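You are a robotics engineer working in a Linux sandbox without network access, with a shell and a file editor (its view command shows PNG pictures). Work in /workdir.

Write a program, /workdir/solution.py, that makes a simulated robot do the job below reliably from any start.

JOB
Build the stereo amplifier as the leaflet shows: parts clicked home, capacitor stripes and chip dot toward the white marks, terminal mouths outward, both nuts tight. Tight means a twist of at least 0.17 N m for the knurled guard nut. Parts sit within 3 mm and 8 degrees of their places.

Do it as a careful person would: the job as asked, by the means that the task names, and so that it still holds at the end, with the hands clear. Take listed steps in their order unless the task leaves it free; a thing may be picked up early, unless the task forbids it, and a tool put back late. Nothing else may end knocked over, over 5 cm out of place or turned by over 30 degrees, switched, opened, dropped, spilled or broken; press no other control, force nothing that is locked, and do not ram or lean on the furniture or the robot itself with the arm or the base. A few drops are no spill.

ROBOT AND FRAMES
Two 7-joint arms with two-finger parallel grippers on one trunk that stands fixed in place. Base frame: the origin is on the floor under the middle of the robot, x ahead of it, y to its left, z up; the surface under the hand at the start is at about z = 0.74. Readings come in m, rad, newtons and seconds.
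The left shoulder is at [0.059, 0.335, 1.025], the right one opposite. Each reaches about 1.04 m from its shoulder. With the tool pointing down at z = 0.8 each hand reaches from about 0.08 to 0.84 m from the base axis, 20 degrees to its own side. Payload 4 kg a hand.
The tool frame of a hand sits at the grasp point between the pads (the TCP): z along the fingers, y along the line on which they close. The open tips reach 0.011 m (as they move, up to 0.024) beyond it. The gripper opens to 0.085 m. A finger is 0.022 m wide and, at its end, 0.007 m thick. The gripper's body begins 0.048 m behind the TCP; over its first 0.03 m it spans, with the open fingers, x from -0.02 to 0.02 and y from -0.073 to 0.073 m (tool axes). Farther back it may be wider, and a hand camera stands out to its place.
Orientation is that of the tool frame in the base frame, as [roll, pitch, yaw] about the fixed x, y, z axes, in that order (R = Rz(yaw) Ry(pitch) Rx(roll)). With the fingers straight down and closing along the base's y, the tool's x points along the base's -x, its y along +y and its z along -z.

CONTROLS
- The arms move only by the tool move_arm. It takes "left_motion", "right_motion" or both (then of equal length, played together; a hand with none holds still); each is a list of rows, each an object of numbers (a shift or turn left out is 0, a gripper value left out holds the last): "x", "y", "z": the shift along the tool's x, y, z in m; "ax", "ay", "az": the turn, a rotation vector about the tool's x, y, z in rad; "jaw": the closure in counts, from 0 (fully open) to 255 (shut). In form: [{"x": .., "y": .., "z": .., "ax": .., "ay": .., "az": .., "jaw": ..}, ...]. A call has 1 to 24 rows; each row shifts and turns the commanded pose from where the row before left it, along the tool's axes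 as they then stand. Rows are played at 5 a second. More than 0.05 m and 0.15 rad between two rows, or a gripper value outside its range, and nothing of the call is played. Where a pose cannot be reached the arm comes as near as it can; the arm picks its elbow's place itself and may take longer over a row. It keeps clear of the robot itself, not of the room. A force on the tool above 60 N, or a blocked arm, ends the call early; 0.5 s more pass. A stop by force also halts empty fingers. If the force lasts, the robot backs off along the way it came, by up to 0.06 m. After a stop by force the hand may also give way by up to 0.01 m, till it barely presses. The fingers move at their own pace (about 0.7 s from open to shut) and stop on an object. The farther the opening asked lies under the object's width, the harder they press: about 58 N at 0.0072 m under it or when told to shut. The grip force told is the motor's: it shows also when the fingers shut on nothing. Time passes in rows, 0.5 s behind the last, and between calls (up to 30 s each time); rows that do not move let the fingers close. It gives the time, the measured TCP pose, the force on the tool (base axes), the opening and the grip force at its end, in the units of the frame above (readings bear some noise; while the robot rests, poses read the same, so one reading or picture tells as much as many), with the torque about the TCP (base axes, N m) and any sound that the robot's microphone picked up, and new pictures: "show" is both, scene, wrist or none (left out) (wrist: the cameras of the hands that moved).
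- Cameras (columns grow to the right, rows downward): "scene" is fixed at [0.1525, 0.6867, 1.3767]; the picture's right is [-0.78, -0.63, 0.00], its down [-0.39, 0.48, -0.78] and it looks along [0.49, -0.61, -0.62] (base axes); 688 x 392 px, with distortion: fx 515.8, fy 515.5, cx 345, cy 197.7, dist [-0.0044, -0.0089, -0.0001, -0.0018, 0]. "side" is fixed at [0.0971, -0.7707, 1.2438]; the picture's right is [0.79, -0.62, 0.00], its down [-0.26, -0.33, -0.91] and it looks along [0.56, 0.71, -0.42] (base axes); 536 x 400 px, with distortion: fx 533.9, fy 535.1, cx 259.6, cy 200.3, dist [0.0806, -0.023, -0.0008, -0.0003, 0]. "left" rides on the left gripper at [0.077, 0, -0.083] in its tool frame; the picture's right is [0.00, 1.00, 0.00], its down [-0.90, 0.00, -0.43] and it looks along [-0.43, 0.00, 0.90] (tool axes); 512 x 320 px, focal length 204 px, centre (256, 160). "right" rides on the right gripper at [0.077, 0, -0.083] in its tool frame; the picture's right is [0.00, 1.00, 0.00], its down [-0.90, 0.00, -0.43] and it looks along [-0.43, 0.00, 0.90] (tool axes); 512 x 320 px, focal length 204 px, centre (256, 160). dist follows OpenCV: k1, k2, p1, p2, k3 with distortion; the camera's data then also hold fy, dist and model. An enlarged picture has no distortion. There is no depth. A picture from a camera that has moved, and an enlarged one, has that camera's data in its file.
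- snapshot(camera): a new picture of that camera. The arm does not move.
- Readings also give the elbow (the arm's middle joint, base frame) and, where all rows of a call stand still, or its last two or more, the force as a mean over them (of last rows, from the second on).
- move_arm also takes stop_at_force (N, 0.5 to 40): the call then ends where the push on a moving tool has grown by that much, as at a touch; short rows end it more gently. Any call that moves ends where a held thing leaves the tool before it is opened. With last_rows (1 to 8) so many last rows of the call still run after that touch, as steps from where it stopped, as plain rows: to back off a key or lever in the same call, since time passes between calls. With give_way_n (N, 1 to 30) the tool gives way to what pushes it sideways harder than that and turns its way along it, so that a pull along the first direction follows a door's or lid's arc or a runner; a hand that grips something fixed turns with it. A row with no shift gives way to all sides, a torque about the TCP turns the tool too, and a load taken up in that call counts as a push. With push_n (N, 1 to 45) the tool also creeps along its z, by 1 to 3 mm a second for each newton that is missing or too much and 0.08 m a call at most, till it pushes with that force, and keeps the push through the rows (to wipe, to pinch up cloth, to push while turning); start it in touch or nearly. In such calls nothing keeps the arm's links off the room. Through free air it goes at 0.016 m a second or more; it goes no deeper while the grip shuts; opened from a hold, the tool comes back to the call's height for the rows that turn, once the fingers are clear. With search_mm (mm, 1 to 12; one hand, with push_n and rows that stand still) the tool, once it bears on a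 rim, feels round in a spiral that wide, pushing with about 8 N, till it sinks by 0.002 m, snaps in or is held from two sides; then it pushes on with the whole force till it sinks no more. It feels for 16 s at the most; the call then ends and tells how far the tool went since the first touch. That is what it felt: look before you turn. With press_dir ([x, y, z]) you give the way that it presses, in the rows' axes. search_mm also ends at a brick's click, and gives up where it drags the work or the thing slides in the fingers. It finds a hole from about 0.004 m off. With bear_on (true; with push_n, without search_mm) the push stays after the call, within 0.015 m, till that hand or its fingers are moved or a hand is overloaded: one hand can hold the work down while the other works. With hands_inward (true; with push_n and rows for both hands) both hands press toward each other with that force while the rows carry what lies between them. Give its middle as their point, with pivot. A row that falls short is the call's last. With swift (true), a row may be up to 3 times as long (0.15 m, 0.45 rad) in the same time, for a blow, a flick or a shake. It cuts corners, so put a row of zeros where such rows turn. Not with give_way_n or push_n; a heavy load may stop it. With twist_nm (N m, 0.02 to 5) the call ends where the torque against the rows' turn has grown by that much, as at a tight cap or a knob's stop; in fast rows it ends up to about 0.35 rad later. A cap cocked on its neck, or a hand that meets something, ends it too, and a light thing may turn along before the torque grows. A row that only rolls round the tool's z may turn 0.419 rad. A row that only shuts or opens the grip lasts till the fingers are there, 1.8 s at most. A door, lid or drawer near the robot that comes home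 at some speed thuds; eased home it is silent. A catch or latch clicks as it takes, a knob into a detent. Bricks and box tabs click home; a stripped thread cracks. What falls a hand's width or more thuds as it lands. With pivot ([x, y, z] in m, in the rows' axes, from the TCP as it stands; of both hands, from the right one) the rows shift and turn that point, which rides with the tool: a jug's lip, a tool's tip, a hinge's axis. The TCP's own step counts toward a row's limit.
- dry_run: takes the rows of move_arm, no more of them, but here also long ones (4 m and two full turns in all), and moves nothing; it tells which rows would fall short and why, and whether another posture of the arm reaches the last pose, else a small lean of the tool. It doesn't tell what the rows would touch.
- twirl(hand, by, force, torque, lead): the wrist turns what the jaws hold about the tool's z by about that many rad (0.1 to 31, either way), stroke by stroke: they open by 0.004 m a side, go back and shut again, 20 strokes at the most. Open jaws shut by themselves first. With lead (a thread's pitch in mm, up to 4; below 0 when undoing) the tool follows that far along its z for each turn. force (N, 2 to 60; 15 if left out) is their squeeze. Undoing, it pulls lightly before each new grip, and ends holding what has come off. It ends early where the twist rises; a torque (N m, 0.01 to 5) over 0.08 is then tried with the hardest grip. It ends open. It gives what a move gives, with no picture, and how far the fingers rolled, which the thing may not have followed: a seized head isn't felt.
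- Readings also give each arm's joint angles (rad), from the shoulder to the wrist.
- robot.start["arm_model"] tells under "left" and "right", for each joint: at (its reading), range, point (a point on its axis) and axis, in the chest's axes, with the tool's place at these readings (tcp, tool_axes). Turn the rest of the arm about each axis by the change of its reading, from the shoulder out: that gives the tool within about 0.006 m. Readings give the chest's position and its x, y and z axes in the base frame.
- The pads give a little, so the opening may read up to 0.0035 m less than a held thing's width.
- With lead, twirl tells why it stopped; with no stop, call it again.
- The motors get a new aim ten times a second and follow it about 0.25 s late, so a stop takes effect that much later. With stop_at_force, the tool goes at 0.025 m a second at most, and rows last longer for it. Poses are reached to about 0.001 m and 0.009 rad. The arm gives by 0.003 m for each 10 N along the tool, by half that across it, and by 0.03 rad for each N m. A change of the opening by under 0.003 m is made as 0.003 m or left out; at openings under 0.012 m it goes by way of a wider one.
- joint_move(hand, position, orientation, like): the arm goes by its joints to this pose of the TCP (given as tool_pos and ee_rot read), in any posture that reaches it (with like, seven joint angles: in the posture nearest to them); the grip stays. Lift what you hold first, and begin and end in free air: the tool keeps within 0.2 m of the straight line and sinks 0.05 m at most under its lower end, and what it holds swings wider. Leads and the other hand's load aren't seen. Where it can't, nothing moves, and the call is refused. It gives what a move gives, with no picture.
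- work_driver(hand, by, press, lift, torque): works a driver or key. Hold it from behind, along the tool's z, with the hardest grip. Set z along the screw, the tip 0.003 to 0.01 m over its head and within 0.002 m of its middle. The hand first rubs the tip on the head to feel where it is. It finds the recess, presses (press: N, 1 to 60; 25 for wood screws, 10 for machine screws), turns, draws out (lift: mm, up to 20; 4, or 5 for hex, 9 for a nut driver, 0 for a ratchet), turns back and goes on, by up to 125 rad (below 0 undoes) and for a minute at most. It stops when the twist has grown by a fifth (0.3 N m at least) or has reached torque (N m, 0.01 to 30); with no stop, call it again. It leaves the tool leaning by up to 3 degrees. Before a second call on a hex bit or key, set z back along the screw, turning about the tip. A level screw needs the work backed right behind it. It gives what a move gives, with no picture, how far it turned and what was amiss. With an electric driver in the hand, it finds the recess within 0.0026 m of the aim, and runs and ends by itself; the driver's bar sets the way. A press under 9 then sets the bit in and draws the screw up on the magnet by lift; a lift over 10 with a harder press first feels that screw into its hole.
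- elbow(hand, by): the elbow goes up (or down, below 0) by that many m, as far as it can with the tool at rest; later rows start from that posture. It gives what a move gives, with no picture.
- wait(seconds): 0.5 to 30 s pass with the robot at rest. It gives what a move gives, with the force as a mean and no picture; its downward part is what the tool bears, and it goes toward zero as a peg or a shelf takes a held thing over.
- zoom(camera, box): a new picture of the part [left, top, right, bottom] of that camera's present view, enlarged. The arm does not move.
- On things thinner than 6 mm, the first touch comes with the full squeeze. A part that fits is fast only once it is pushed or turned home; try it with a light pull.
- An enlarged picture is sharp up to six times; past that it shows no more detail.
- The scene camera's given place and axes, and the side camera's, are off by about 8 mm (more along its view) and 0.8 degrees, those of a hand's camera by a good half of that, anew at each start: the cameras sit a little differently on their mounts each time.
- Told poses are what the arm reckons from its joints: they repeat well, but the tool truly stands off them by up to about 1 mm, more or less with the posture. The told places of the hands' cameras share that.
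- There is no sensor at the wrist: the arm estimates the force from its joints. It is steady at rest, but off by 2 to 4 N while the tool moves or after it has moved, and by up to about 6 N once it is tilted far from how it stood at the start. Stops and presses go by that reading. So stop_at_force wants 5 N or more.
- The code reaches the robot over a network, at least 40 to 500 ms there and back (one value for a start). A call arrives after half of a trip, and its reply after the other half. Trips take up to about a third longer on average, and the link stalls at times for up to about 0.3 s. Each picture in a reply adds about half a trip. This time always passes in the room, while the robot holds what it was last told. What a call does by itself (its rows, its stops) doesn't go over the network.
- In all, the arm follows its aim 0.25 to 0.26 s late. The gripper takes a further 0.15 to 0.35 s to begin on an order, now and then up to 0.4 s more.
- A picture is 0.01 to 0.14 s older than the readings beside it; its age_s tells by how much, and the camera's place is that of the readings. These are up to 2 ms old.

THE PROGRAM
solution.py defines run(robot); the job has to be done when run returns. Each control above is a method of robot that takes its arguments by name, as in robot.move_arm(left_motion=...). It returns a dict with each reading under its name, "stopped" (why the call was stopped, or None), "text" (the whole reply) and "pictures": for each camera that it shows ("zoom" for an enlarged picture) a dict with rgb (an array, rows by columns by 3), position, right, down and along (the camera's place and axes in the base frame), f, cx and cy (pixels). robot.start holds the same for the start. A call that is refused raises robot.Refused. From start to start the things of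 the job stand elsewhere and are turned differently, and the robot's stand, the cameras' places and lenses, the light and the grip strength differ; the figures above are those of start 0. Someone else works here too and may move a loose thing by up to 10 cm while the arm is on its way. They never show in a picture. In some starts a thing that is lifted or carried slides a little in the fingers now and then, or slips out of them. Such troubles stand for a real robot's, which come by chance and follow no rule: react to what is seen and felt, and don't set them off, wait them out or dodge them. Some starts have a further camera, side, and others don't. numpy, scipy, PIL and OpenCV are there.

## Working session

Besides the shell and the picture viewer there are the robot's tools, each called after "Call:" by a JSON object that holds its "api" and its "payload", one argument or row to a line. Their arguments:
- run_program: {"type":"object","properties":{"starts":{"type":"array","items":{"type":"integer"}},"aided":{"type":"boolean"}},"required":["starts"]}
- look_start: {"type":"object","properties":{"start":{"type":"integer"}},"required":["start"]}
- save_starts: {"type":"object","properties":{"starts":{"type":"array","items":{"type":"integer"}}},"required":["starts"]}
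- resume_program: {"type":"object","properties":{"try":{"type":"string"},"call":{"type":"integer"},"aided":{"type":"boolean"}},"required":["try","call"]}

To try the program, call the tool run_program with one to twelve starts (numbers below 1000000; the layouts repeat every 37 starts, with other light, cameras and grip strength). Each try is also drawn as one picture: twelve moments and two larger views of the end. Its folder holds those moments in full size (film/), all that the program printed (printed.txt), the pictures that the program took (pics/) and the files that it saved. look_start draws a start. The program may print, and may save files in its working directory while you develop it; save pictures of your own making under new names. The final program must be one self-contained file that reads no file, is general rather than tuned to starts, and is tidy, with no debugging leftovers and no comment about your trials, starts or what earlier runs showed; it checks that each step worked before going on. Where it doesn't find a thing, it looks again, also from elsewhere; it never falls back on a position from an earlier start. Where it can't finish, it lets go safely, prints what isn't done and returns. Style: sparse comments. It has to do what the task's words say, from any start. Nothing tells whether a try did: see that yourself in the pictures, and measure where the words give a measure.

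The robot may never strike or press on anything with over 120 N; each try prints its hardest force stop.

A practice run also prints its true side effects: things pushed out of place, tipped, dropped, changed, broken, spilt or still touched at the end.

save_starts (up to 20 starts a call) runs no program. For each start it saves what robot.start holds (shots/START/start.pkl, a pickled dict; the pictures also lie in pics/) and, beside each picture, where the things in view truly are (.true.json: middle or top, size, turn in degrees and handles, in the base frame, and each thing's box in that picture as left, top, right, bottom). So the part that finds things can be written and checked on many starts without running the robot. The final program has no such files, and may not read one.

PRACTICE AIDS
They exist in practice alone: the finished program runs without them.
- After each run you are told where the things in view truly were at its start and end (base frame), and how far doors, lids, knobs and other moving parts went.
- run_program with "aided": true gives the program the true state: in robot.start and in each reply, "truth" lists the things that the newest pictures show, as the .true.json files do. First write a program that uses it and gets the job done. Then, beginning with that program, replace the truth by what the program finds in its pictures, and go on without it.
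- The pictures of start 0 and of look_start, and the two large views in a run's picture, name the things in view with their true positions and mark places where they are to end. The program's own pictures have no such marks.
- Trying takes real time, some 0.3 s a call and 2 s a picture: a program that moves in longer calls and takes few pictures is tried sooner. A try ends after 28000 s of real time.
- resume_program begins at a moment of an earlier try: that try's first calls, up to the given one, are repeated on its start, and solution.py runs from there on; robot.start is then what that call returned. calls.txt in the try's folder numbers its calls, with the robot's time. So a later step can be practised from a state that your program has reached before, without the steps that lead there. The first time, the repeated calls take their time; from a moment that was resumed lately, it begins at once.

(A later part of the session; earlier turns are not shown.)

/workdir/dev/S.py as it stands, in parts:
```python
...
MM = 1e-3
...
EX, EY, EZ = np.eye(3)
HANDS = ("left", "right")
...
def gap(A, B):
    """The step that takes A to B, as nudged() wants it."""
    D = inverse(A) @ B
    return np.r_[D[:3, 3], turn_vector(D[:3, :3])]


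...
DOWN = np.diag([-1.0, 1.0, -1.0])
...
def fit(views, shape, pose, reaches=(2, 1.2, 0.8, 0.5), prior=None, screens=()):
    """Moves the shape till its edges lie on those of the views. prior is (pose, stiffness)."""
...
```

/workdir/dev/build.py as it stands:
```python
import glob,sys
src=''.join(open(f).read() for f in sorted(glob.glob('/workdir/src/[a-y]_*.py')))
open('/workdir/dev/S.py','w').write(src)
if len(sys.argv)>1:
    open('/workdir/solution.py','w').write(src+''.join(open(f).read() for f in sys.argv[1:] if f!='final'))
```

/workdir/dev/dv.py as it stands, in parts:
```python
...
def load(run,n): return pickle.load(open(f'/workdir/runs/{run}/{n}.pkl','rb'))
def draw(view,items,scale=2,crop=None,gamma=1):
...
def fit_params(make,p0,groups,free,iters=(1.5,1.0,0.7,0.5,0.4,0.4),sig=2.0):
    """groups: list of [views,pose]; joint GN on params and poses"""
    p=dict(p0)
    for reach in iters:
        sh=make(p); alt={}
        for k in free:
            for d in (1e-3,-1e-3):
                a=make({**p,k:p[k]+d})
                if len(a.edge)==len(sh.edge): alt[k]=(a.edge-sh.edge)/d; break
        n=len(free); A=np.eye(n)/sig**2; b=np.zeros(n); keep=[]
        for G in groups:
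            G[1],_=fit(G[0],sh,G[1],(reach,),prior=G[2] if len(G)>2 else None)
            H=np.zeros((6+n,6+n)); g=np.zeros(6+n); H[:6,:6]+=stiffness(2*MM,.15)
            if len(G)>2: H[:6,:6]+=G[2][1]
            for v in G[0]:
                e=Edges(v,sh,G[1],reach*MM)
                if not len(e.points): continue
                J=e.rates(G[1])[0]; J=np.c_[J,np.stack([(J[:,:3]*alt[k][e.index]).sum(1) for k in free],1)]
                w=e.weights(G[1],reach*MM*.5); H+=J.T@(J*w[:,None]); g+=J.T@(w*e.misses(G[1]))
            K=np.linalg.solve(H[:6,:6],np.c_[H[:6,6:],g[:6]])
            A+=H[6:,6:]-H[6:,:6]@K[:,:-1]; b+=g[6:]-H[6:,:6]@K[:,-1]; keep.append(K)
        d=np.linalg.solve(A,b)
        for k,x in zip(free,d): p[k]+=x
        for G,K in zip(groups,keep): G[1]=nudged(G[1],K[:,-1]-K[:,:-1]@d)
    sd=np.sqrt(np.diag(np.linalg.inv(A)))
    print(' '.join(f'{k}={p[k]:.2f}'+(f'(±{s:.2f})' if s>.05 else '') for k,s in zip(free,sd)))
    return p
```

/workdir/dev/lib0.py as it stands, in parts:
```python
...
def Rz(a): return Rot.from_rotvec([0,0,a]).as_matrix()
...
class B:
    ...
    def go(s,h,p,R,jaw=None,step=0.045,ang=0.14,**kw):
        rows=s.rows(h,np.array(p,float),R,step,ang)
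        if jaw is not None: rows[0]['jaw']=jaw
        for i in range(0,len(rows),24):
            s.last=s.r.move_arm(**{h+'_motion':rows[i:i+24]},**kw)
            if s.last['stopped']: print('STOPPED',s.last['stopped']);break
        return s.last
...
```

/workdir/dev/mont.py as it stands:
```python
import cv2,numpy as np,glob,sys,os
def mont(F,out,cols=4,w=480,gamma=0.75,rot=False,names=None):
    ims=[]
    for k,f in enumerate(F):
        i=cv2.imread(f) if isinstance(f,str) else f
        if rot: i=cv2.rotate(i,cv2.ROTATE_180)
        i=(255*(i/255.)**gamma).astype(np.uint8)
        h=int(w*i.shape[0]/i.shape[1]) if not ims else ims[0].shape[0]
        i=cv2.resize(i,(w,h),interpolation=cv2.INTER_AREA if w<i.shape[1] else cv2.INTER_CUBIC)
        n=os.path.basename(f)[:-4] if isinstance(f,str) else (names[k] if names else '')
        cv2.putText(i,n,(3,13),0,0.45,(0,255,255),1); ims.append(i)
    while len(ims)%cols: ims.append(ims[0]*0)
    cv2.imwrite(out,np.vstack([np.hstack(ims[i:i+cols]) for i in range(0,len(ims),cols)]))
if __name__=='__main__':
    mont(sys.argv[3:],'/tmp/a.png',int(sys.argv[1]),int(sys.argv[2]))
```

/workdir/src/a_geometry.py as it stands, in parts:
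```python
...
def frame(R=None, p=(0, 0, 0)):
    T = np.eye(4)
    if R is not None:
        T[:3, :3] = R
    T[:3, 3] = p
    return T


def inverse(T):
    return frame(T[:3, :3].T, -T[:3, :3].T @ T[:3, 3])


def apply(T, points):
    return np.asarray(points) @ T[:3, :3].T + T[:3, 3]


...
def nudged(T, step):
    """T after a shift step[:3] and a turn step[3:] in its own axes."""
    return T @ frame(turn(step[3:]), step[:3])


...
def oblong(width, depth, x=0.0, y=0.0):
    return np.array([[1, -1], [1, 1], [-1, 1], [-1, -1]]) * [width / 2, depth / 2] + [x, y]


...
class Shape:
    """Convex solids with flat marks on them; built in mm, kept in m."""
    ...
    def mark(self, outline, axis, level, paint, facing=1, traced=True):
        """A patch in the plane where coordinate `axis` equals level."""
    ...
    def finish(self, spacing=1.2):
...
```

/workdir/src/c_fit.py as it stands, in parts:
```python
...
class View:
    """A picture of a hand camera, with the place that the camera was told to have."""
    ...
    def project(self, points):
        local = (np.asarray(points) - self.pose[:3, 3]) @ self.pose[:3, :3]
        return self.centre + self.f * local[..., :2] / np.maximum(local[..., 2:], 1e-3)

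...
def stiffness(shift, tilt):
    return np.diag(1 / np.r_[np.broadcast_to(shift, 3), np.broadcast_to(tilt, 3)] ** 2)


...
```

View /tmp/a.png

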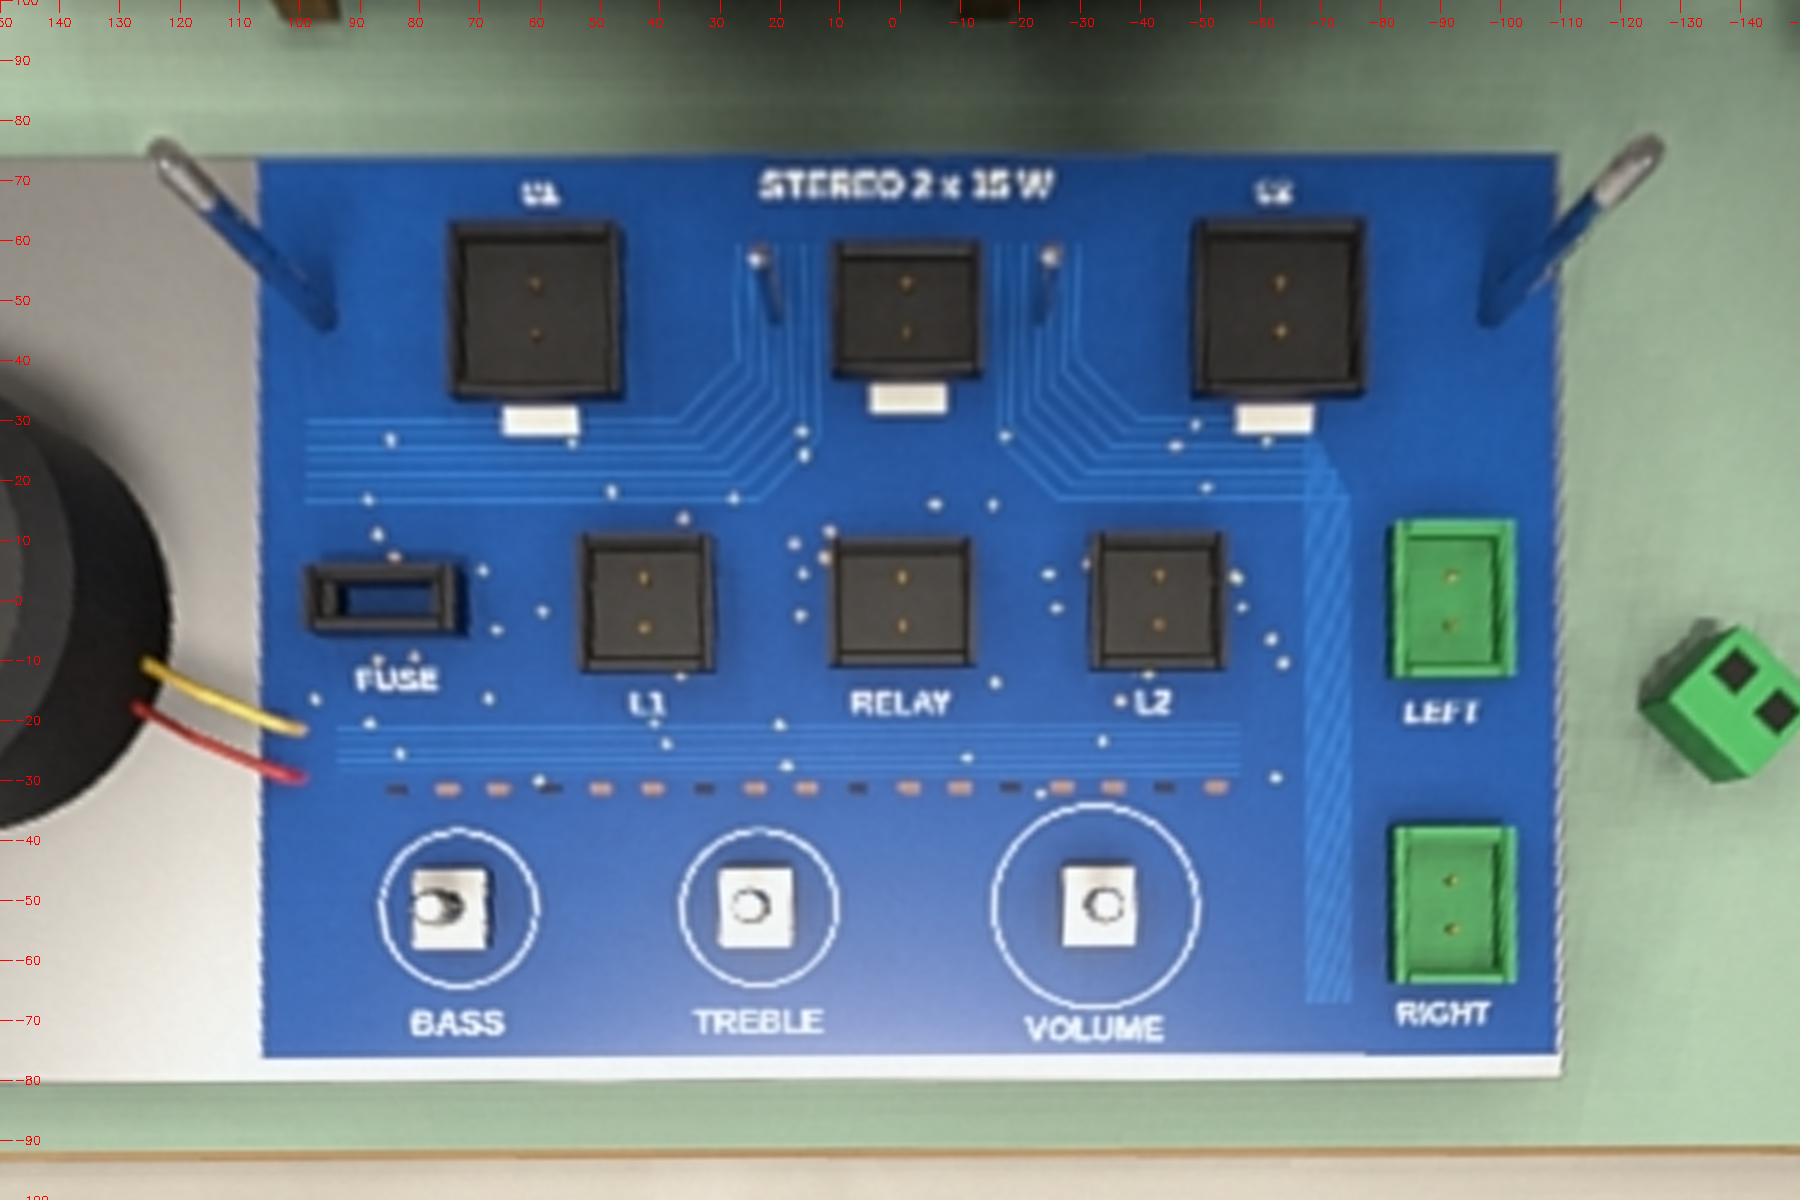

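```bash
cd /workdir/dev; sed -i 's/    p=dict(p0)$/    p={k:v+(0.0137*(1+i%3) if k in free else 0) for i,(k,v) in enumerate(p0.items())}/' dv.py; sed -i 's/        n=len(free); A=/        for k in free: alt.setdefault(k,0*sh.edge)\n        n=len(free); A=/' dv.py; rm /tmp/a.png; time python3 fitboard.py
```

```text
xb=47.97 ycap=61.01 ypin=21.98 ypost=97.17 xm=0.03 yf=85.02 yl1=42.93 yr=1.14 yl2=-41.02 yt=-89.39 xt2=-50.10 xf=-50.15 yb=75.11 ytr=25.00 yv=-31.06 ychip=0.01 wcap=28.11 wchx=21.25 wchy=25.12 wl=22.16 wrx=20.75 wry=23.89 wtx=25.50 wty=19.69 wfx=10.53 wfy=24.11 hs=5.82 hcap=5.81 hf=9.98 ht=5.79 mx=4.57 my=12.47 mxc=31.01 mxch=34.48 mh=0.31 r1=13.23(±2.00) r2=17.24(±2.00) rw=0.71(±2.00) px=12.72 py=11.74 ph=5.61 sx=-30.25 sy=85.12 sp=8.52 sw=2.22 sl=3.44 sh=0.57 rs=2.97 hsh=16.10 rpost=2.22 hpost=59.00 rpin=1.54 hpin=25.68 xt1=0.07 xl=0.02 xfu=0.07 xpost=48.08 xpin=48.10 xchip=48.03 tap=2.03(±2.00) rtip=1.50
cal_left_0 [571.6    4.36 767.41] [ 0.01 -0.16 -0.16] 0.85
cal_right_0 [569.85   3.69 767.99] [-0.02 -0.06  0.19] 0.84
cal_left_1 [571.55   4.22 767.33] [-0.02 -0.28 -0.18] 0.83
cal_right_1 [569.93   3.63 767.76] [-0.04 -0.36  0.15] 0.84
cal_left_2 [572.     4.18 767.65] [ 0.07 -0.11 -0.12] 0.85
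cal_right_2 [570.07   3.54 767.92] [-0.08 -0.    0.17] 0.85
cal_left_3 [571.72   4.25 767.46] [-0.11 -0.11 -0.18] 0.84
cal_right_3 [570.     3.64 768.06] [-0.09 -0.01  0.18] 0.84
cal_left_4 [571.68   4.23 767.28] [-0.13 -0.03 -0.17] 0.83
cal_right_4 [570.16   3.77 768.02] [-0.13  0.01  0.15] 0.85
cal_left_5 [571.35   4.08 767.47] [-0.11 -0.08 -0.17] 0.83
cal_right_5 [570.09   3.68 768.13] [-0.11  0.07  0.16] 0.87
cal_left_6 [571.35   4.09 767.45] [-0.12 -0.09 -0.17] 0.83
cal_right_6 [570.09   3.7  768.02] [-0.09  0.1   0.19] 0.8
cal_left_7 [571.58   4.31 767.26] [ 0.1  -0.01 -0.13] 0.82
cal_right_7 [569.95   3.61 768.07] [-0.01 -0.02  0.18] 0.84
cal_left_8 [571.54   4.3  767.31] [-0.05 -0.05 -0.18] 0.79
cal_right_8 [570.29   3.75 767.67] [ 0.01 -0.09  0.16] 0.8
real	0m51.151s
user	1m7.740s
sys	0m0.480s
```

```bash
cd /workdir
cat dev/lib0.py > solution.py; cat >> solution.py <<'EOF'
def run(robot):
    b=B(robot); h='right'
    def mv(rows,**kw):
        b.last=robot.move_arm(right_motion=rows,**kw); return b.last
    def show(tag):
        r=b.last; print(tag,r['time_s'],(np.array(r['right_tool_pos'])*1e3).round(1),np.round(r['right_ee_rot'],3),r['right_force'],r['right_gripper_width'],r['stopped'])
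    b.go(h,[0.40,-0.1,0.85],Rz(-0.5)@DOWN); show('at')
    b.last=robot.wait(seconds=1); show('wait')
    mv([{}]); show('zero')
    for d in (0.2,0.2,0.2,0.2,0.2,-0.2,-0.2,-0.2,-0.2,-0.2,1,-1,0.5,-0.5):
        mv([dict(y=d*1e-3)]); show(f'y{d}')
    for d in (0.003,0.003,0.003,-0.003,-0.003,-0.003):
        mv([dict(az=d)]); show(f'az{d}')
    for j in (0,100,170,200,230,255):
        b.go(h,[0.40,-0.1,0.772],DOWN,jaw=j); b.last=robot.wait(seconds=1); show(f'j{j}')
        r=mv([dict(z=0.002)]*12,stop_at_force=6); show('touch')
        if j==0: print(r['text'])
        for k in range(3):
            mv([dict(z=0.001),{},{}]); show('  +1')
    b.go(h,[0.40,-0.1,0.767],DOWN); show('up')
    r=mv([{}]*8,push_n=20); show('push'); print(r['text'])
    mv([{}]); show('zero')
    r=mv([{}]*12,push_n=45); show('push45')
    mv([dict(z=-0.01)]); show('back')
    b.go(h,[0.40,-0.1,0.95],DOWN)
    print(robot.joint_move(hand='right',position=[0.35,-0.5,1.0],orientation=[3.14,0,1.57])['text'])
    print(robot.elbow(hand='right',by=0.05)['text'])
EOF
```

```text
(no output)
```

Call:
{"api": "run_program", "payload": {
  "starts": [10]
}}

```text
start 10: the program ran to its end; ended at 90 s after 67 calls; force stops 0; side effects: none; picture: runs/006_start10/film.png
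truly, at the start (base frame, m): amplifier chassis middle [0.571, 0.05, 0.787], turned -90.0 degrees; spacer sleeve middle [0.7, -0.107, 0.769], turned -92.0 degrees; spacer sleeve middle [0.64, -0.297, 0.769], turned -34.0 degrees; heat sink middle [0.834, 0.308, 0.751], turned 145.0 degrees; guard plate middle [0.706, 0.05, 0.762], turned -90.0 degrees; amplifier chip middle [0.569, 0.364, 0.754], turned -134.0 degrees; relay middle [0.515, 0.378, 0.756], turned 101.0 degrees; blade fuse middle [0.764, 0.097, 0.743], turned -87.0 degrees; smoothing capacitor middle [0.804, 0.381, 0.751], turned 74.0 degrees; output choke middle [0.614, 0.475, 0.747], turned -82.0 degrees; terminal block middle [0.677, -0.336, 0.747], turned -100.0 degrees; small tone knob middle [0.738, -0.3, 0.756], turned 24.0 degrees; knurled guard nut middle [0.713, -0.38, 0.746], turned 165.0 degrees; smoothing capacitor middle [0.731, 0.402, 0.759], turned 68.0 degrees; output choke middle [0.406, 0.353, 0.747], turned 109.0 degrees; terminal block middle [0.556, -0.139, 0.755], turned 149.0 degrees
truly, at the end (base frame, m): amplifier chassis middle [0.571, 0.05, 0.787], turned -90.0 degrees; spacer sleeve middle [0.7, -0.107, 0.769], turned -92.0 degrees; spacer sleeve middle [0.64, -0.297, 0.769], turned -34.0 degrees; heat sink middle [0.834, 0.308, 0.751], turned 145.0 degrees; guard plate middle [0.706, 0.05, 0.762], turned -90.0 degrees; amplifier chip middle [0.569, 0.364, 0.754], turned -134.0 degrees; relay middle [0.515, 0.378, 0.756], turned 101.0 degrees; blade fuse middle [0.764, 0.097, 0.743], turned -87.0 degrees; smoothing capacitor middle [0.804, 0.381, 0.751], turned 74.0 degrees; output choke middle [0.614, 0.475, 0.747], turned -82.0 degrees; terminal block middle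 [0.677, -0.336, 0.747], turned -100.0 degrees; small tone knob middle [0.738, -0.3, 0.756], turned 24.0 degrees; knurled guard nut middle [0.713, -0.38, 0.746], turned 165.0 degrees; smoothing capacitor middle [0.731, 0.402, 0.759], turned 68.0 degrees; output choke middle [0.406, 0.353, 0.747], turned 109.0 degrees; terminal block middle [0.556, -0.139, 0.755], turned 149.0 degrees
]
left_ft_torque: [0.0, -0.02, -0.04]
left_gripper_width: 0.0851
left_grasp_force: 0.1
left_joint angles: [-0.101, 0.532, -0.738, 1.342, 0.354, 1.4, 2.515]
left_elbow: [0.2681, 0.3581, 1.3889]
right_tool_pos: [0.3994, -0.1003, 0.7637]
right_ee_rot: [-3.14, 0.002, 3.141]
right_force: [-4.0, -3.0, 21.8]
right_mean force: [-3.51, -2.34, 18.6]
right_ft_torque: [-0.15, 0.17, 0.0]
right_gripper_width: 0.0
right_grasp_force: 4.8
right_joint angles: [0.035, 0.899, -0.867, 1.958, 0.998, 0.791, 1.644]
right_elbow: [0.3862, -0.326, 1.2909]
right joints allow a turn about the tool's z of: [6.283, -1.571]
chest position: [-0.0002, 0.0, 1.0247]
chest axes: [[1.0, 0.0, 0.0003], [0.0, 1.0, 0.0], [-0.0003, 0.0, 1.0]]
zero 80.7 [ 399.4 -100.3  763.7] [-3.140e+00  2.000e-03  3.141e+00] [-4.0, -2.9, 21.8] 0.0 None
push45 83.8 [ 399.4 -100.3  763.7] [-3.138e+00  2.000e-03  3.141e+00] [-7.4, -6.7, 45.2] 0.0 None
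back 84.6 [ 399.4 -100.8  763.9] [-3.14e+00  2.00e-03  3.14e+00] [-4.5, -3.6, 22.5] 0.0 None
time_s: 89.2
left_tool_pos: [0.5157, 0.1717, 1.0287]
left_ee_rot: [3.141, 0.0, -3.14]
left_force: [-0.4, 0.9, 0.8]
left_ft_torque: [-0.06, -0.19, -0.04]
left_gripper_width: 0.0851
left_grasp_force: 0.1
left_joint angles: [-0.101, 0.532, -0.738, 1.342, 0.354, 1.4, 2.515]
left_elbow: [0.2681, 0.3581, 1.3889]
right_tool_pos: [0.3497, -0.4998, 0.9999]
right_ee_rot: [-3.141, -0.001, 1.571]
right_force: [0.4, 0.0, 0.6]
right_ft_torque: [0.02, 0.24, -0.14]
right_gripper_width: 0.0
right_grasp_force: 5.2
right_joint angles: [-0.887, 0.143, -0.398, 1.874, 0.059, 1.136, 2.037]
right_elbow: [0.0919, -0.378, 1.442]
chest position: [-0.0001, -0.0001, 1.025]
chest axes: [[1.0, -0.0001, 0.0], [0.0001, 1.0, 0.0], [0.0, 0.0, 1.0]]
time_s: 90.2
left_tool_pos: [0.5157, 0.1718, 1.0288]
left_ee_rot: [3.141, 0.0, -3.14]
left_force: [-0.4, 0.9, 0.8]
left_ft_torque: [-0.05, -0.2, -0.02]
left_gripper_width: 0.0851
left_grasp_force: 0.0
left_joint angles: [-0.101, 0.532, -0.738, 1.342, 0.354, 1.4, 2.515]
left_elbow: [0.2681, 0.3581, 1.3889]
right_tool_pos: [0.3496, -0.4997, 0.9998]
right_ee_rot: [-3.141, 0.0, 1.571]
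right_force: [-0.2, -0.2, 0.6]
right_ft_torque: [0.0, 0.18, -0.14]
right_gripper_width: 0.0
right_grasp_force: 4.8
right_joint angles: [-0.887, 0.143, -0.398, 1.876, 0.059, 1.134, 2.037]
right_elbow: [0.0919, -0.378, 1.442]
right hand out of reach, approached as far as the arm can: row 1
chest position: [-0.0001, -0.0001, 1.025]
chest axes: [[1.0, 0.0, 0.0], [0.0, 1.0, 0.0], [0.0, 0.0, 1.0]]
```

```bash
cd /workdir; d=$(ls -d runs/* | tail -1); grep -v -e ^left -e chest -e torque $d/printed.txt | cut -c1-260
```

```text
at 2.0 [399.7 -99.7 849.2] [-3.136e+00  2.000e-03  2.639e+00] [-0.7, 0.2, 0.5] 0.0851 None
wait 3.7 [ 400.4 -100.   850.1] [-3.142e+00  3.000e-03  2.640e+00] [0.0, 0.7, 0.5] 0.0851 None
zero 4.6 [ 400.4 -100.   850.1] [-3.142e+00  3.000e-03  2.640e+00] [0.0, 0.6, 0.7] 0.0851 None
y0.2 5.5 [ 400.4 -100.   850.1] [-3.142e+00  3.000e-03  2.640e+00] [0.0, 0.9, 0.6] 0.0851 None
y0.2 6.4 [ 400.4 -100.   850.1] [-3.142e+00  3.000e-03  2.640e+00] [0.1, 0.8, 0.7] 0.0851 None
y0.2 7.3 [ 400.4 -100.   850.1] [-3.142e+00  3.000e-03  2.640e+00] [0.0, 0.7, 0.6] 0.0851 None
y0.2 8.2 [ 400.4 -100.   850.1] [-3.142e+00  3.000e-03  2.640e+00] [0.1, 0.6, 0.5] 0.0851 None
y0.2 9.0 [400.2 -99.  850. ] [-3.142e+00  3.000e-03  2.640e+00] [-0.1, 0.9, 0.7] 0.0851 None
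y-0.2 9.9 [400.2 -99.  849.9] [-3.142e+00  3.000e-03  2.640e+00] [-0.1, 0.8, 0.5] 0.0851 None
y-0.2 10.8 [400.2 -99.8 850.1] [-3.142e+00  3.000e-03  2.640e+00] [0.2, 0.4, 0.9] 0.0851 None
y-0.2 11.8 [400.2 -99.7 850.2] [-3.142e+00  3.000e-03  2.640e+00] [0.1, 0.6, 0.8] 0.0851 None
y-0.2 12.7 [400.2 -99.7 850.2] [-3.142e+00  3.000e-03  2.640e+00] [0.0, 0.5, 0.8] 0.0851 None
y-0.2 13.6 [400.2 -99.7 850.2] [-3.142e+00  3.000e-03  2.640e+00] [0.0, 0.5, 1.0] 0.0851 None
y1 14.5 [400.5 -98.9 850.1] [-3.142e+00  3.000e-03  2.640e+00] [-0.4, 0.1, 1.2] 0.0851 None
y-1 15.3 [400.3 -99.9 850. ] [-3.142e+00  3.000e-03  2.640e+00] [-0.1, 0.3, 1.0] 0.0851 None
y0.5 16.2 [400.3 -99.8 850.1] [-3.142e+00  3.000e-03  2.640e+00] [0.0, 0.4, 1.1] 0.0851 None
y-0.5 17.1 [400.3 -99.8 850. ] [-3.142e+00  3.000e-03  2.640e+00] [0.0, 0.5, 1.2] 0.0851 None
az0.003 18.0 [400.3 -99.8 850.1] [-3.142e+00  3.000e-03  2.640e+00] [0.0, 0.4, 1.2] 0.0851 None
az0.003 18.9 [400.3 -99.7 850. ] [-3.142  0.004  2.632] [-0.3, 0.6, 1.3] 0.0851 None
az0.003 19.8 [400.4 -99.8 850.1] [-3.142  0.004  2.632] [-0.3, 0.6, 1.2] 0.0851 None
az-0.003 20.7 [400.3 -99.8 850.1] [-3.142  0.004  2.632] [-0.2, 0.4, 1.3] 0.0851 None
az-0.003 21.6 [400.3 -99.8 850.1] [-3.142  0.004  2.632] [-0.2, 0.4, 1.3] 0.0851 None
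az-0.003 22.5 [400.4 -99.9 850.1] [3.142e+00 3.000e-03 2.641e+00] [-0.3, 0.0, 1.5] 0.0851 None
j0 25.7 [ 399.4 -100.2  772.1] [3.138 0.    3.141] [-0.5, 0.5, -0.8] 0.0851 None
touch 29.0 [ 399.7 -100.3  750.8] [3.14  0.    3.141] [-0.6, 0.8, 0.9] 0.0851 stopped in row 12 (right hand): the force on the tool changed by as much as was asked; the commanded pose now lies on the row's line, as far along as the tool got
time_s: 29.0
right_tool_pos: [0.3997, -0.1003, 0.7508]
right_ee_rot: [3.14, 0.0, 3.141]
right_force: [-0.6, 0.8, 0.9]
right_gripper_width: 0.0851
right_grasp_force: 0.1
right_joint angles: [0.042, 0.925, -0.852, 1.963, 1.037, 0.77, 1.616]
right_elbow: [0.3931, -0.324, 1.282]
right joints allow a turn about the tool's z of: [6.283, -1.571]
stopped in row 12 (right hand): the force on the tool changed by as much as was asked; the commanded pose now lies on the row's line, as far along as the tool got
  +1 30.3 [ 399.7 -100.3  750.8] [-3.141  0.     3.14 ] [-0.8, 0.7, 2.5] 0.0851 None
  +1 31.7 [ 399.7 -100.2  750.8] [-3.141  0.     3.14 ] [-1.4, 0.2, 5.3] 0.0851 None
  +1 32.9 [ 399.7 -100.2  750.7] [-3.141  0.     3.14 ] [-1.5, -0.3, 7.6] 0.0857 None
j100 36.0 [ 399.3 -100.2  769.1] [-3.14e+00 -2.00e-03  3.14e+00] [-0.7, -0.5, -1.2] 0.0524 None
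touch 38.1 [399.  -99.6 760.7] [ 3.141 -0.004  3.14 ] [-2.1, -1.1, 0.4] 0.0524 stopped in row 7 (right hand): the force on the tool changed by as much as was asked; the commanded pose now lies on the row's line, as far along as the tool got
  +1 39.4 [399.2 -99.5 760.6] [ 3.141e+00 -2.000e-03  3.140e+00] [-2.2, -1.4, 2.2] 0.0524 None
  +1 40.6 [399.2 -99.5 760.6] [ 3.141e+00 -2.000e-03  3.140e+00] [-2.8, -1.9, 4.6] 0.0524 None
  +1 41.9 [399.2 -99.4 760.5] [ 3.141e+00 -2.000e-03  3.140e+00] [-3.0, -2.2, 7.1] 0.0524 None
j170 45.0 [ 400.4 -100.7  768.5] [ 3.141e+00 -2.000e-03  3.141e+00] [-2.5, 0.0, 0.7] 0.0284 None
touch 46.8 [ 400.1 -100.6  763.7] [ 3.141e+00 -2.000e-03  3.141e+00] [-2.7, 1.0, 1.4] 0.0284 stopped in row 5 (right hand): the force on the tool changed by as much as was asked; the commanded pose now lies on the row's line, as far along as the tool got
  +1 48.1 [ 400.4 -100.6  763.7] [ 3.141e+00 -2.000e-03  3.141e+00] [-2.7, 0.8, 3.3] 0.0284 None
  +1 49.4 [ 400.4 -100.6  763.7] [3.141 0.    3.141] [-3.3, 0.4, 5.8] 0.0284 None
  +1 50.7 [ 400.4 -100.6  763.7] [3.141 0.    3.141] [-3.5, -0.1, 8.0] 0.0284 None
j200 53.7 [400.3 -99.7 768.9] [3.141 0.    3.141] [-1.3, 1.0, 0.2] 0.0184 None
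touch 55.4 [400.2 -99.6 764.4] [ 3.141e+00 -2.000e-03  3.141e+00] [-1.6, 1.0, 1.6] 0.0184 stopped in row 5 (right hand): the force on the tool changed by as much as was asked; the commanded pose now lies on the row's line, as far along as the tool got
  +1 56.7 [400.4 -99.8 764.3] [3.141 0.    3.141] [-1.6, 0.7, 3.6] 0.0184 None
  +1 58.0 [400.4 -99.8 764.3] [3.141 0.    3.141] [-2.2, 0.2, 5.9] 0.0184 None
  +1 59.3 [400.4 -99.7 764.3] [3.141 0.    3.141] [-2.6, -0.2, 8.2] 0.0184 None
j230 62.4 [ 399.9 -100.3  768.3] [3.141 0.    3.141] [-1.2, 0.9, 0.2] 0.0088 None
touch 64.0 [ 399.1 -100.1  764.1] [3.141 0.    3.141] [-1.3, 1.1, 0.7] 0.0088 stopped in row 5 (right hand): the force on the tool changed by as much as was asked; the commanded pose now lies on the row's line, as far along as the tool got
  +1 65.3 [400.5 -99.8 764.3] [3.141 0.    3.141] [-1.2, 0.9, 3.2] 0.0088 None
  +1 66.6 [400.5 -99.8 764.3] [3.141 0.    3.141] [-1.9, 0.4, 5.6] 0.0088 None
  +1 67.9 [400.5 -99.7 764.3] [3.141 0.    3.141] [-2.3, 0.0, 8.0] 0.0088 None
j255 71.0 [ 399.3 -100.4  768.8] [3.141 0.    3.141] [0.0, 1.8, 0.1] 0.0 None
touch 72.7 [ 399.3 -100.1  763.8] [3.141 0.    3.141] [-0.7, 0.9, 1.3] 0.0 stopped in row 5 (right hand): the force on the tool changed by as much as was asked; the commanded pose now lies on the row's line, as far along as the tool got
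  +1 74.0 [ 399.5 -100.4  763.8] [3.141 0.    3.141] [-0.8, 0.3, 3.3] 0.0 None
  +1 75.3 [ 399.5 -100.4  763.8] [3.141 0.    3.141] [-1.5, 0.0, 5.8] 0.0 None
  +1 76.6 [ 399.5 -100.4  763.8] [3.141 0.    3.141] [-1.7, -0.3, 8.1] 0.0 None
up 77.5 [ 399.5 -100.4  763.8] [3.141 0.    3.141] [-0.5, 0.6, 1.3] 0.0 None
push 79.8 [ 399.4 -100.3  763.7] [-3.140e+00  2.000e-03  3.141e+00] [-4.0, -3.0, 21.8] 0.0 None
time_s: 79.8
right_tool_pos: [0.3994, -0.1003, 0.7637]
right_ee_rot: [-3.14, 0.002, 3.141]
right_force: [-4.0, -3.0, 21.8]
right_mean force: [-3.51, -2.34, 18.6]
right_gripper_width: 0.0
right_grasp_force: 4.8
right_joint angles: [0.035, 0.899, -0.867, 1.958, 0.998, 0.791, 1.644]
right_elbow: [0.3862, -0.326, 1.2909]
right joints allow a turn about the tool's z of: [6.283, -1.571]
zero 80.7 [ 399.4 -100.3  763.7] [-3.140e+00  2.000e-03  3.141e+00] [-4.0, -2.9, 21.8] 0.0 None
push45 83.8 [ 399.4 -100.3  763.7] [-3.138e+00  2.000e-03  3.141e+00] [-7.4, -6.7, 45.2] 0.0 None
back 84.6 [ 399.4 -100.8  763.9] [-3.14e+00  2.00e-03  3.14e+00] [-4.5, -3.6, 22.5] 0.0 None
time_s: 89.2
right_tool_pos: [0.3497, -0.4998, 0.9999]
right_ee_rot: [-3.141, -0.001, 1.571]
right_force: [0.4, 0.0, 0.6]
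right_gripper_width: 0.0
right_grasp_force: 5.2
right_joint angles: [-0.887, 0.143, -0.398, 1.874, 0.059, 1.136, 2.037]
right_elbow: [0.0919, -0.378, 1.442]
time_s: 90.2
right_tool_pos: [0.3496, -0.4997, 0.9998]
right_ee_rot: [-3.141, 0.0, 1.571]
right_force: [-0.2, -0.2, 0.6]
right_gripper_width: 0.0
right_grasp_force: 4.8
right_joint angles: [-0.887, 0.143, -0.398, 1.876, 0.059, 1.134, 2.037]
right_elbow: [0.0919, -0.378, 1.442]
right hand out of reach, approached as far as the arm can: row 1
```

```bash
cd /workdir
cd dev; cat > fithand.py <<'EOF'
from dv import *
from mont import mont
def tip(w): return -32.85+np.sqrt(57.15**2-(w/2-6)**2)
def tool(l,h): return frame(Rotation.from_euler('xyz',l[h+'_ee_rot']).as_matrix(),l[h+'_tool_pos'])
run='005_start10'; ba=load(run,'ba0'); ims=[]
def boxes(w):
    t=tip(w); h=w/2; B=[]
    for s in (1,-1):
        for x,y0,y1,z0,z1 in [(11,h,h+7.5,t-38,t),(8,h+7,h+13,t-38,t-8),(19.5,h-2,h+19,t-52,t-36),(14,h+10,h+31,t-62,t-42)]:
            B.append((-x,x,s*y0,s*y1,z0,z1))
    B+=[(-20,20,-max(66,h+31),max(66,h+31),-95,t-60),(-38,38,-43,43,-160,-85),(-45,45,-45,45,-320,-140),(72,112,-17,17,-118,-76),(38,80,-8,8,-125,-95),(-64,-38,-18,18,-122,-76),(38,90,-47,47,-185,-142)]
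    return B
for k in (0,1,2,3):
    p=load(run,f'grip_{k}'); v=View(p); v.pose=nudged(v.told,ba['left'][:6]); T=tool(p['last'],'right')
    im=cv2.resize(v.rgb[...,::-1],None,fx=3,fy=3,interpolation=cv2.INTER_CUBIC)
    for b in boxes(p['last']['right_gripper_width']*1e3):
        c=np.array(list(itertools.product(b[:2],b[2:4],b[4:])))*MM
        cv2.polylines(im,[cv2.convexHull(((v.project(apply(T,c))+.5)*3).astype(np.int32))],True,(0,255,0),1)
    ims.append(im[200:900,430:1080])
mont(ims,'/tmp/a.png',4,480,0.7)
P=dict(x=11,s=1,th=6.5,zt=-1.5,zb=-37.5,xb=-11,si=0)
G=[]
for run in ('005_start8','005_start10'):
    ba=load(run,'ba0')
    for h in HANDS:
      for j in (0,100,170,210):
        p=load(run,f'fin_{h}_{j}'); v=View(p); v.pose=nudged(v.told,ba[h][:6]); T=tool(p['last'],h); w=p['last'][h+'_gripper_width']*1e3
        def make(p,w=w):
            g=type('P',(),p); s=Shape(); t=tip(w)
            for sg in (1,-1):
                s.mark(oblong(g.th,g.zt-g.zb,sg*(w/2+g.s+g.th/2),t+(g.zt+g.zb)/2),0,g.x,'a')
                s.lines.append((np.array([g.xb,sg*(w/2+g.si),t-4])*MM,np.array([g.xb,sg*(w/2+g.si),t-36])*MM,EX,EX,False))
            s.corners.append(np.zeros((1,3)))
            return s.finish(1.0)
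        T2,s=fit([v],make(P),T,(2,1.5,1,.7,.5),prior=(T,stiffness(3*MM,.001)))
        print(run,h,j,(gap(T,T2)[:3]*1e3).round(2),round(s,2),(apply(inverse(T),v.told[:3,3])*1e3).round(1),end=' ')
        if j==100 and h=='right': G.append(draw(v,[(make(P),T2)],gamma=.6))
        if j==170 and h=='left': G.append(draw(v,[(make(P),T2)],gamma=.6))
        fit_params(make,P,[[[v],T2,(T2,stiffness(1e-6,1e-5))]],['s','th','zt','zb','xb'],(1,.7,.5))
mont(G,'/tmp/b.png',2,800,1)
EOF
python3 fithand.py && python3 -c "
import cv2,numpy as np
a=cv2.imread('/tmp/a.png');b=cv2.imread('/tmp/b.png')[:500]
cv2.imwrite('/tmp/a.png',np.vstack([cv2.resize(a,(1600,int(a.shape[0]*1600/a.shape[1]))),b]))"
```

```text
005_start8 left 0 [ 1.27  0.66 -2.45] 0.66 [ 76.8   0.5 -82.6] s=1.05 th=5.07(±0.12) zt=-1.50(±0.11) zb=-37.47(±2.00) xb=-11.38(±0.08)
005_start8 left 100 [0.77 0.52 0.26] 0.47 [ 76.8   0.5 -82.6] s=1.09 th=5.55(±0.06) zt=-1.61(±0.11) zb=-37.42(±0.08) xb=-11.20(±0.13)
005_start8 left 170 [-0.59  0.18  0.02] 0.6 [ 76.8   0.5 -82.6] s=0.97 th=6.66(±0.05) zt=-1.52(±0.13) zb=-37.47(±2.00) xb=-9.23(±0.87)
005_start8 left 210 [-0.47  0.23 -0.06] 0.65 [ 76.8   0.5 -82.6] s=0.93 th=6.64 zt=-1.55(±0.14) zb=-37.47(±2.00) xb=-6.39(±0.36)
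005_start8 right 0 [ 0.17 -0.02  0.05] 0.57 [ 75.9  -0.9 -83.3] s=1.06 th=5.24(±0.31) zt=-1.50(±0.12) zb=-37.74(±1.34) xb=-11.42(±0.06)
005_start8 right 100 [ 0.46 -0.11 -1.61] 0.49 [ 76.   -0.9 -83.2] s=1.04 th=6.61(±0.32) zt=-1.58(±0.30) zb=-37.50(±0.09) xb=-12.03(±0.11)
005_start8 right 170 [-3.67 -0.27  2.4 ] 0.68 [ 76.   -0.9 -83.2] s=0.59 th=6.93 zt=-1.78(±0.13) zb=-37.45(±0.08) xb=-8.17(±0.19)
005_start8 right 210 [-4.57 -0.29  3.38] 0.64 [ 76.   -0.9 -83.2] s=0.48 th=7.01 zt=-1.43(±0.12) zb=-37.50(±0.07) xb=-6.84(±0.33)
005_start10 left 0 [ 0.61 -0.4  -0.45] 0.62 [ 76.3  -0.3 -83.1] s=1.04 th=6.99(±0.16) zt=-1.53(±0.10) zb=-37.45(±0.16) xb=-11.63(±0.06)
005_start10 left 100 [ 0.25 -0.69 -0.16] 0.43 [ 76.3  -0.4 -83.1] s=1.10 th=5.36(±0.06) zt=-1.99(±0.75) zb=-37.51(±0.09) xb=-11.72(±0.12)
005_start10 left 170 [-3.23 -0.43  3.16] 0.69 [ 76.3  -0.4 -83.1] s=0.62 th=6.90 zt=-1.89(±0.12) zb=-37.37(±0.08) xb=-8.21(±0.20)
005_start10 left 210 [-3.88 -0.4   3.95] 0.69 [ 76.3  -0.4 -83.1] s=0.54 th=6.97 zt=-1.71(±0.13) zb=-37.45(±0.08) xb=-6.35(±0.38)
005_start10 right 0 [ 1.92 -0.51 -0.98] 0.65 [ 77.7  -0.5 -82.9] s=1.06 th=6.74(±0.24) zt=-1.54(±0.10) zb=-37.40(±0.14) xb=-11.44(±0.06)
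005_start10 right 100 [ 0.13 -0.04  1.02] 0.47 [ 77.7  -0.5 -82.9] s=1.09(±0.06) th=6.47(±0.07) zt=-2.84(±0.15) zb=-37.44(±0.10) xb=-11.19(±0.12)
005_start10 right 170 [-1.92 -0.42  3.22] 0.67 [ 77.7  -0.5 -82.9] s=0.66 th=6.92 zt=-1.84(±0.12) zb=-37.34(±0.09) xb=-8.10(±0.18)
005_start10 right 210 [-2.4  -0.49  3.84] 0.65 [ 77.7  -0.5 -82.9] s=0.54 th=6.97 zt=-1.70(±0.12) zb=-37.41(±0.08) xb=-6.21(±0.30)
```

View /tmp/a.png

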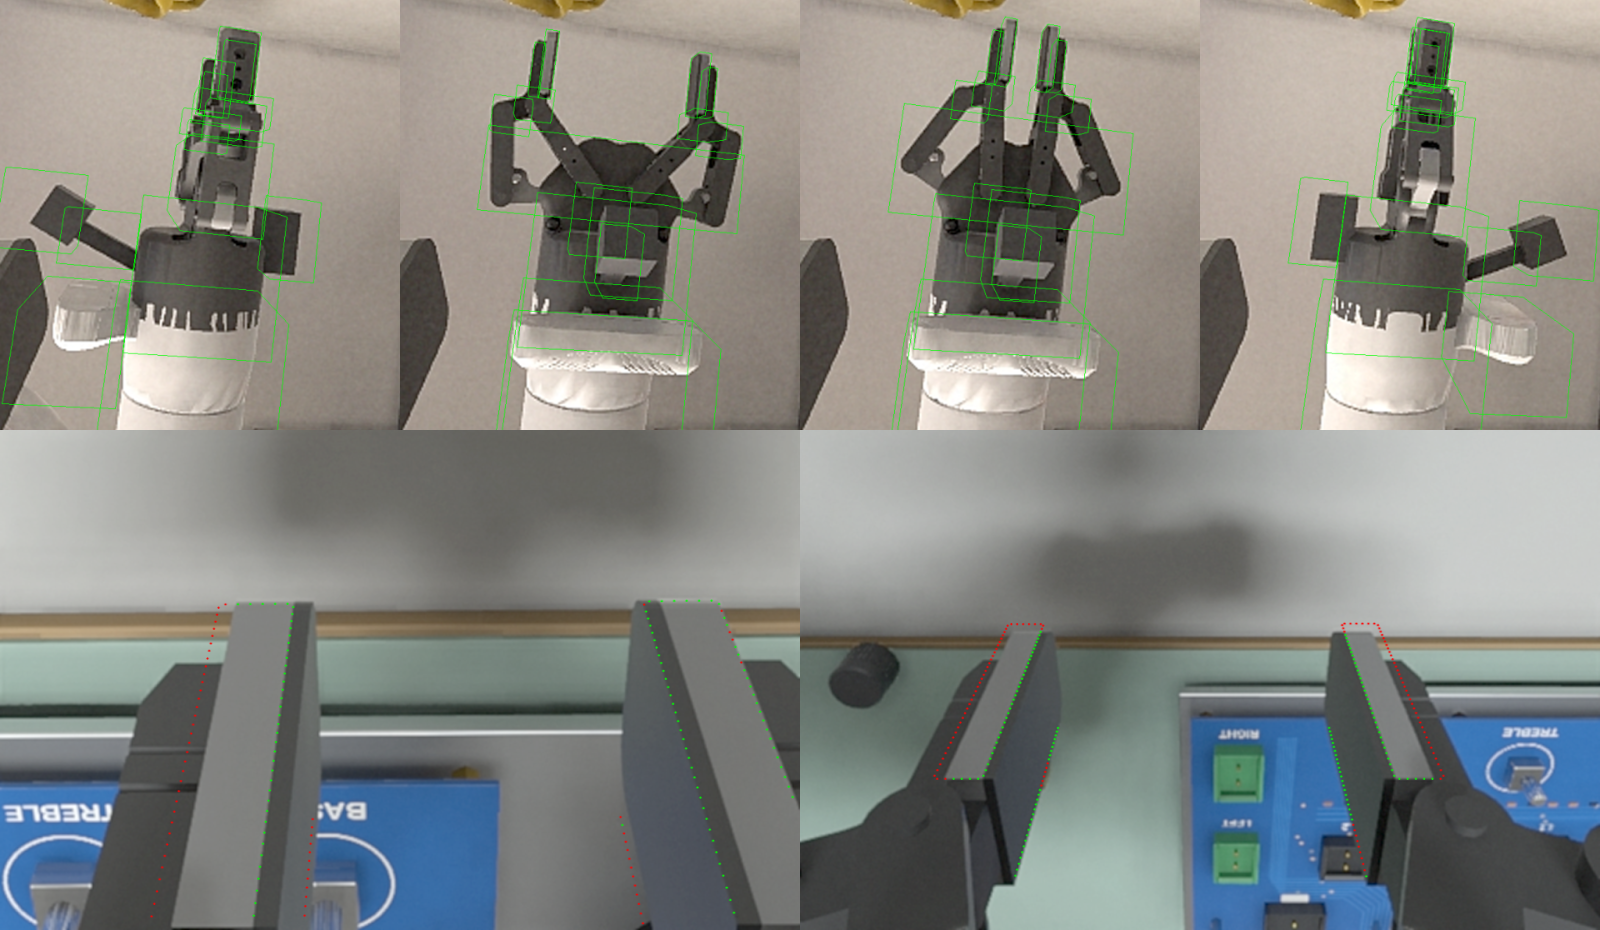

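```bash
cd /workdir/dev; cat > fithand.py <<'EOF'
from dv import *
from mont import mont
def tip(w): return -32.85+np.sqrt(57.15**2-(w/2-6)**2)
def tool(l,h): return frame(Rotation.from_euler('xyz',l[h+'_ee_rot']).as_matrix(),l[h+'_tool_pos'])
P=dict(s=1.3,o=6.3,zt=-3,zb=-37.5,xb=-11,si=0)
def mk(p,w):
    g=type('P',(),p); s=Shape(); t=tip(w)
    for sg in (1,-1):
        s.mark(oblong(g.o-g.s,g.zt-g.zb,sg*(w/2+(g.s+g.o)/2),t+(g.zt+g.zb)/2),0,11,'a')
        s.lines.append((np.array([g.xb,sg*(w/2+g.si),t-5])*MM,np.array([g.xb,sg*(w/2+g.si),t-36])*MM,EX,EX,False))
    s.corners.append(np.zeros((1,3)))
    return s.finish(1.0)
G=[]
for j in (0,100,170,210):
  groups=[]
  for run in ('005_start8','005_start10'):
    ba=load(run,'ba0')
    for h in HANDS:
        p=load(run,f'fin_{h}_{j}'); v=View(p); v.pose=nudged(v.told,ba[h][:6]); T=tool(p['last'],h); w=p['last'][h+'_gripper_width']*1e3
        groups.append([[v],T,(T,stiffness(.05*MM,.0005))])
  q=fit_params(lambda p:mk(p,w),P,groups,['s','o','zt','zb','si'],(2,1.5,1,.7,.5,.5))
  for g in groups:
      T=g[2][0]; T2,s=fit(g[0],mk(q,w),T,(1,.7,.5),prior=(T,stiffness(3*MM,.001))); print('   ',j,(gap(T,T2)[:3]*1e3).round(2),round(s,2))
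  G.append(draw(g[0][0],[(mk(q,w),T2)],gamma=.6))
mont(G[1:3],'/tmp/a.png',2,700,1)
EOF
python3 fithand.py
```

```text
s=1.52 o=6.64 zt=-3.34(±0.11) zb=-37.24(±0.15) si=0.06
    0 [-0.44  0.08  1.41] 0.68
    0 [-0.4  -0.08 -1.35] 0.95
    0 [-0.14 -0.43 -0.09] 0.95
    0 [ 1.27 -0.47 -0.04] 0.94
s=1.43 o=6.54 zt=-3.26(±0.15) zb=-37.08(±0.11) si=-0.03
    100 [0.65 0.79 0.06] 0.89
    100 [-0.35 -0.17 -1.28] 0.9
    100 [-0.18 -0.47 -0.21] 0.9
    100 [ 1.23 -0.53 -0.41] 0.93
s=1.47 o=6.51 zt=-3.15(±0.14) zb=-37.19(±0.11) si=-0.05
    170 [-2.37  0.27  4.23] 0.62
    170 [-0.25 -0.17 -1.21] 0.98
    170 [-0.08 -0.43 -0.15] 0.96
    170 [ 1.3  -0.57 -0.42] 0.96
s=1.66 o=6.70 zt=-3.00(±0.16) zb=-37.16(±0.10) si=0.15
    210 [-3.98  0.29  6.47] 0.56
    210 [-0.43 -0.17 -1.07] 0.97
    210 [-0.25 -0.42  0.01] 0.96
    210 [ 1.09 -0.57 -0.2 ] 0.97
```

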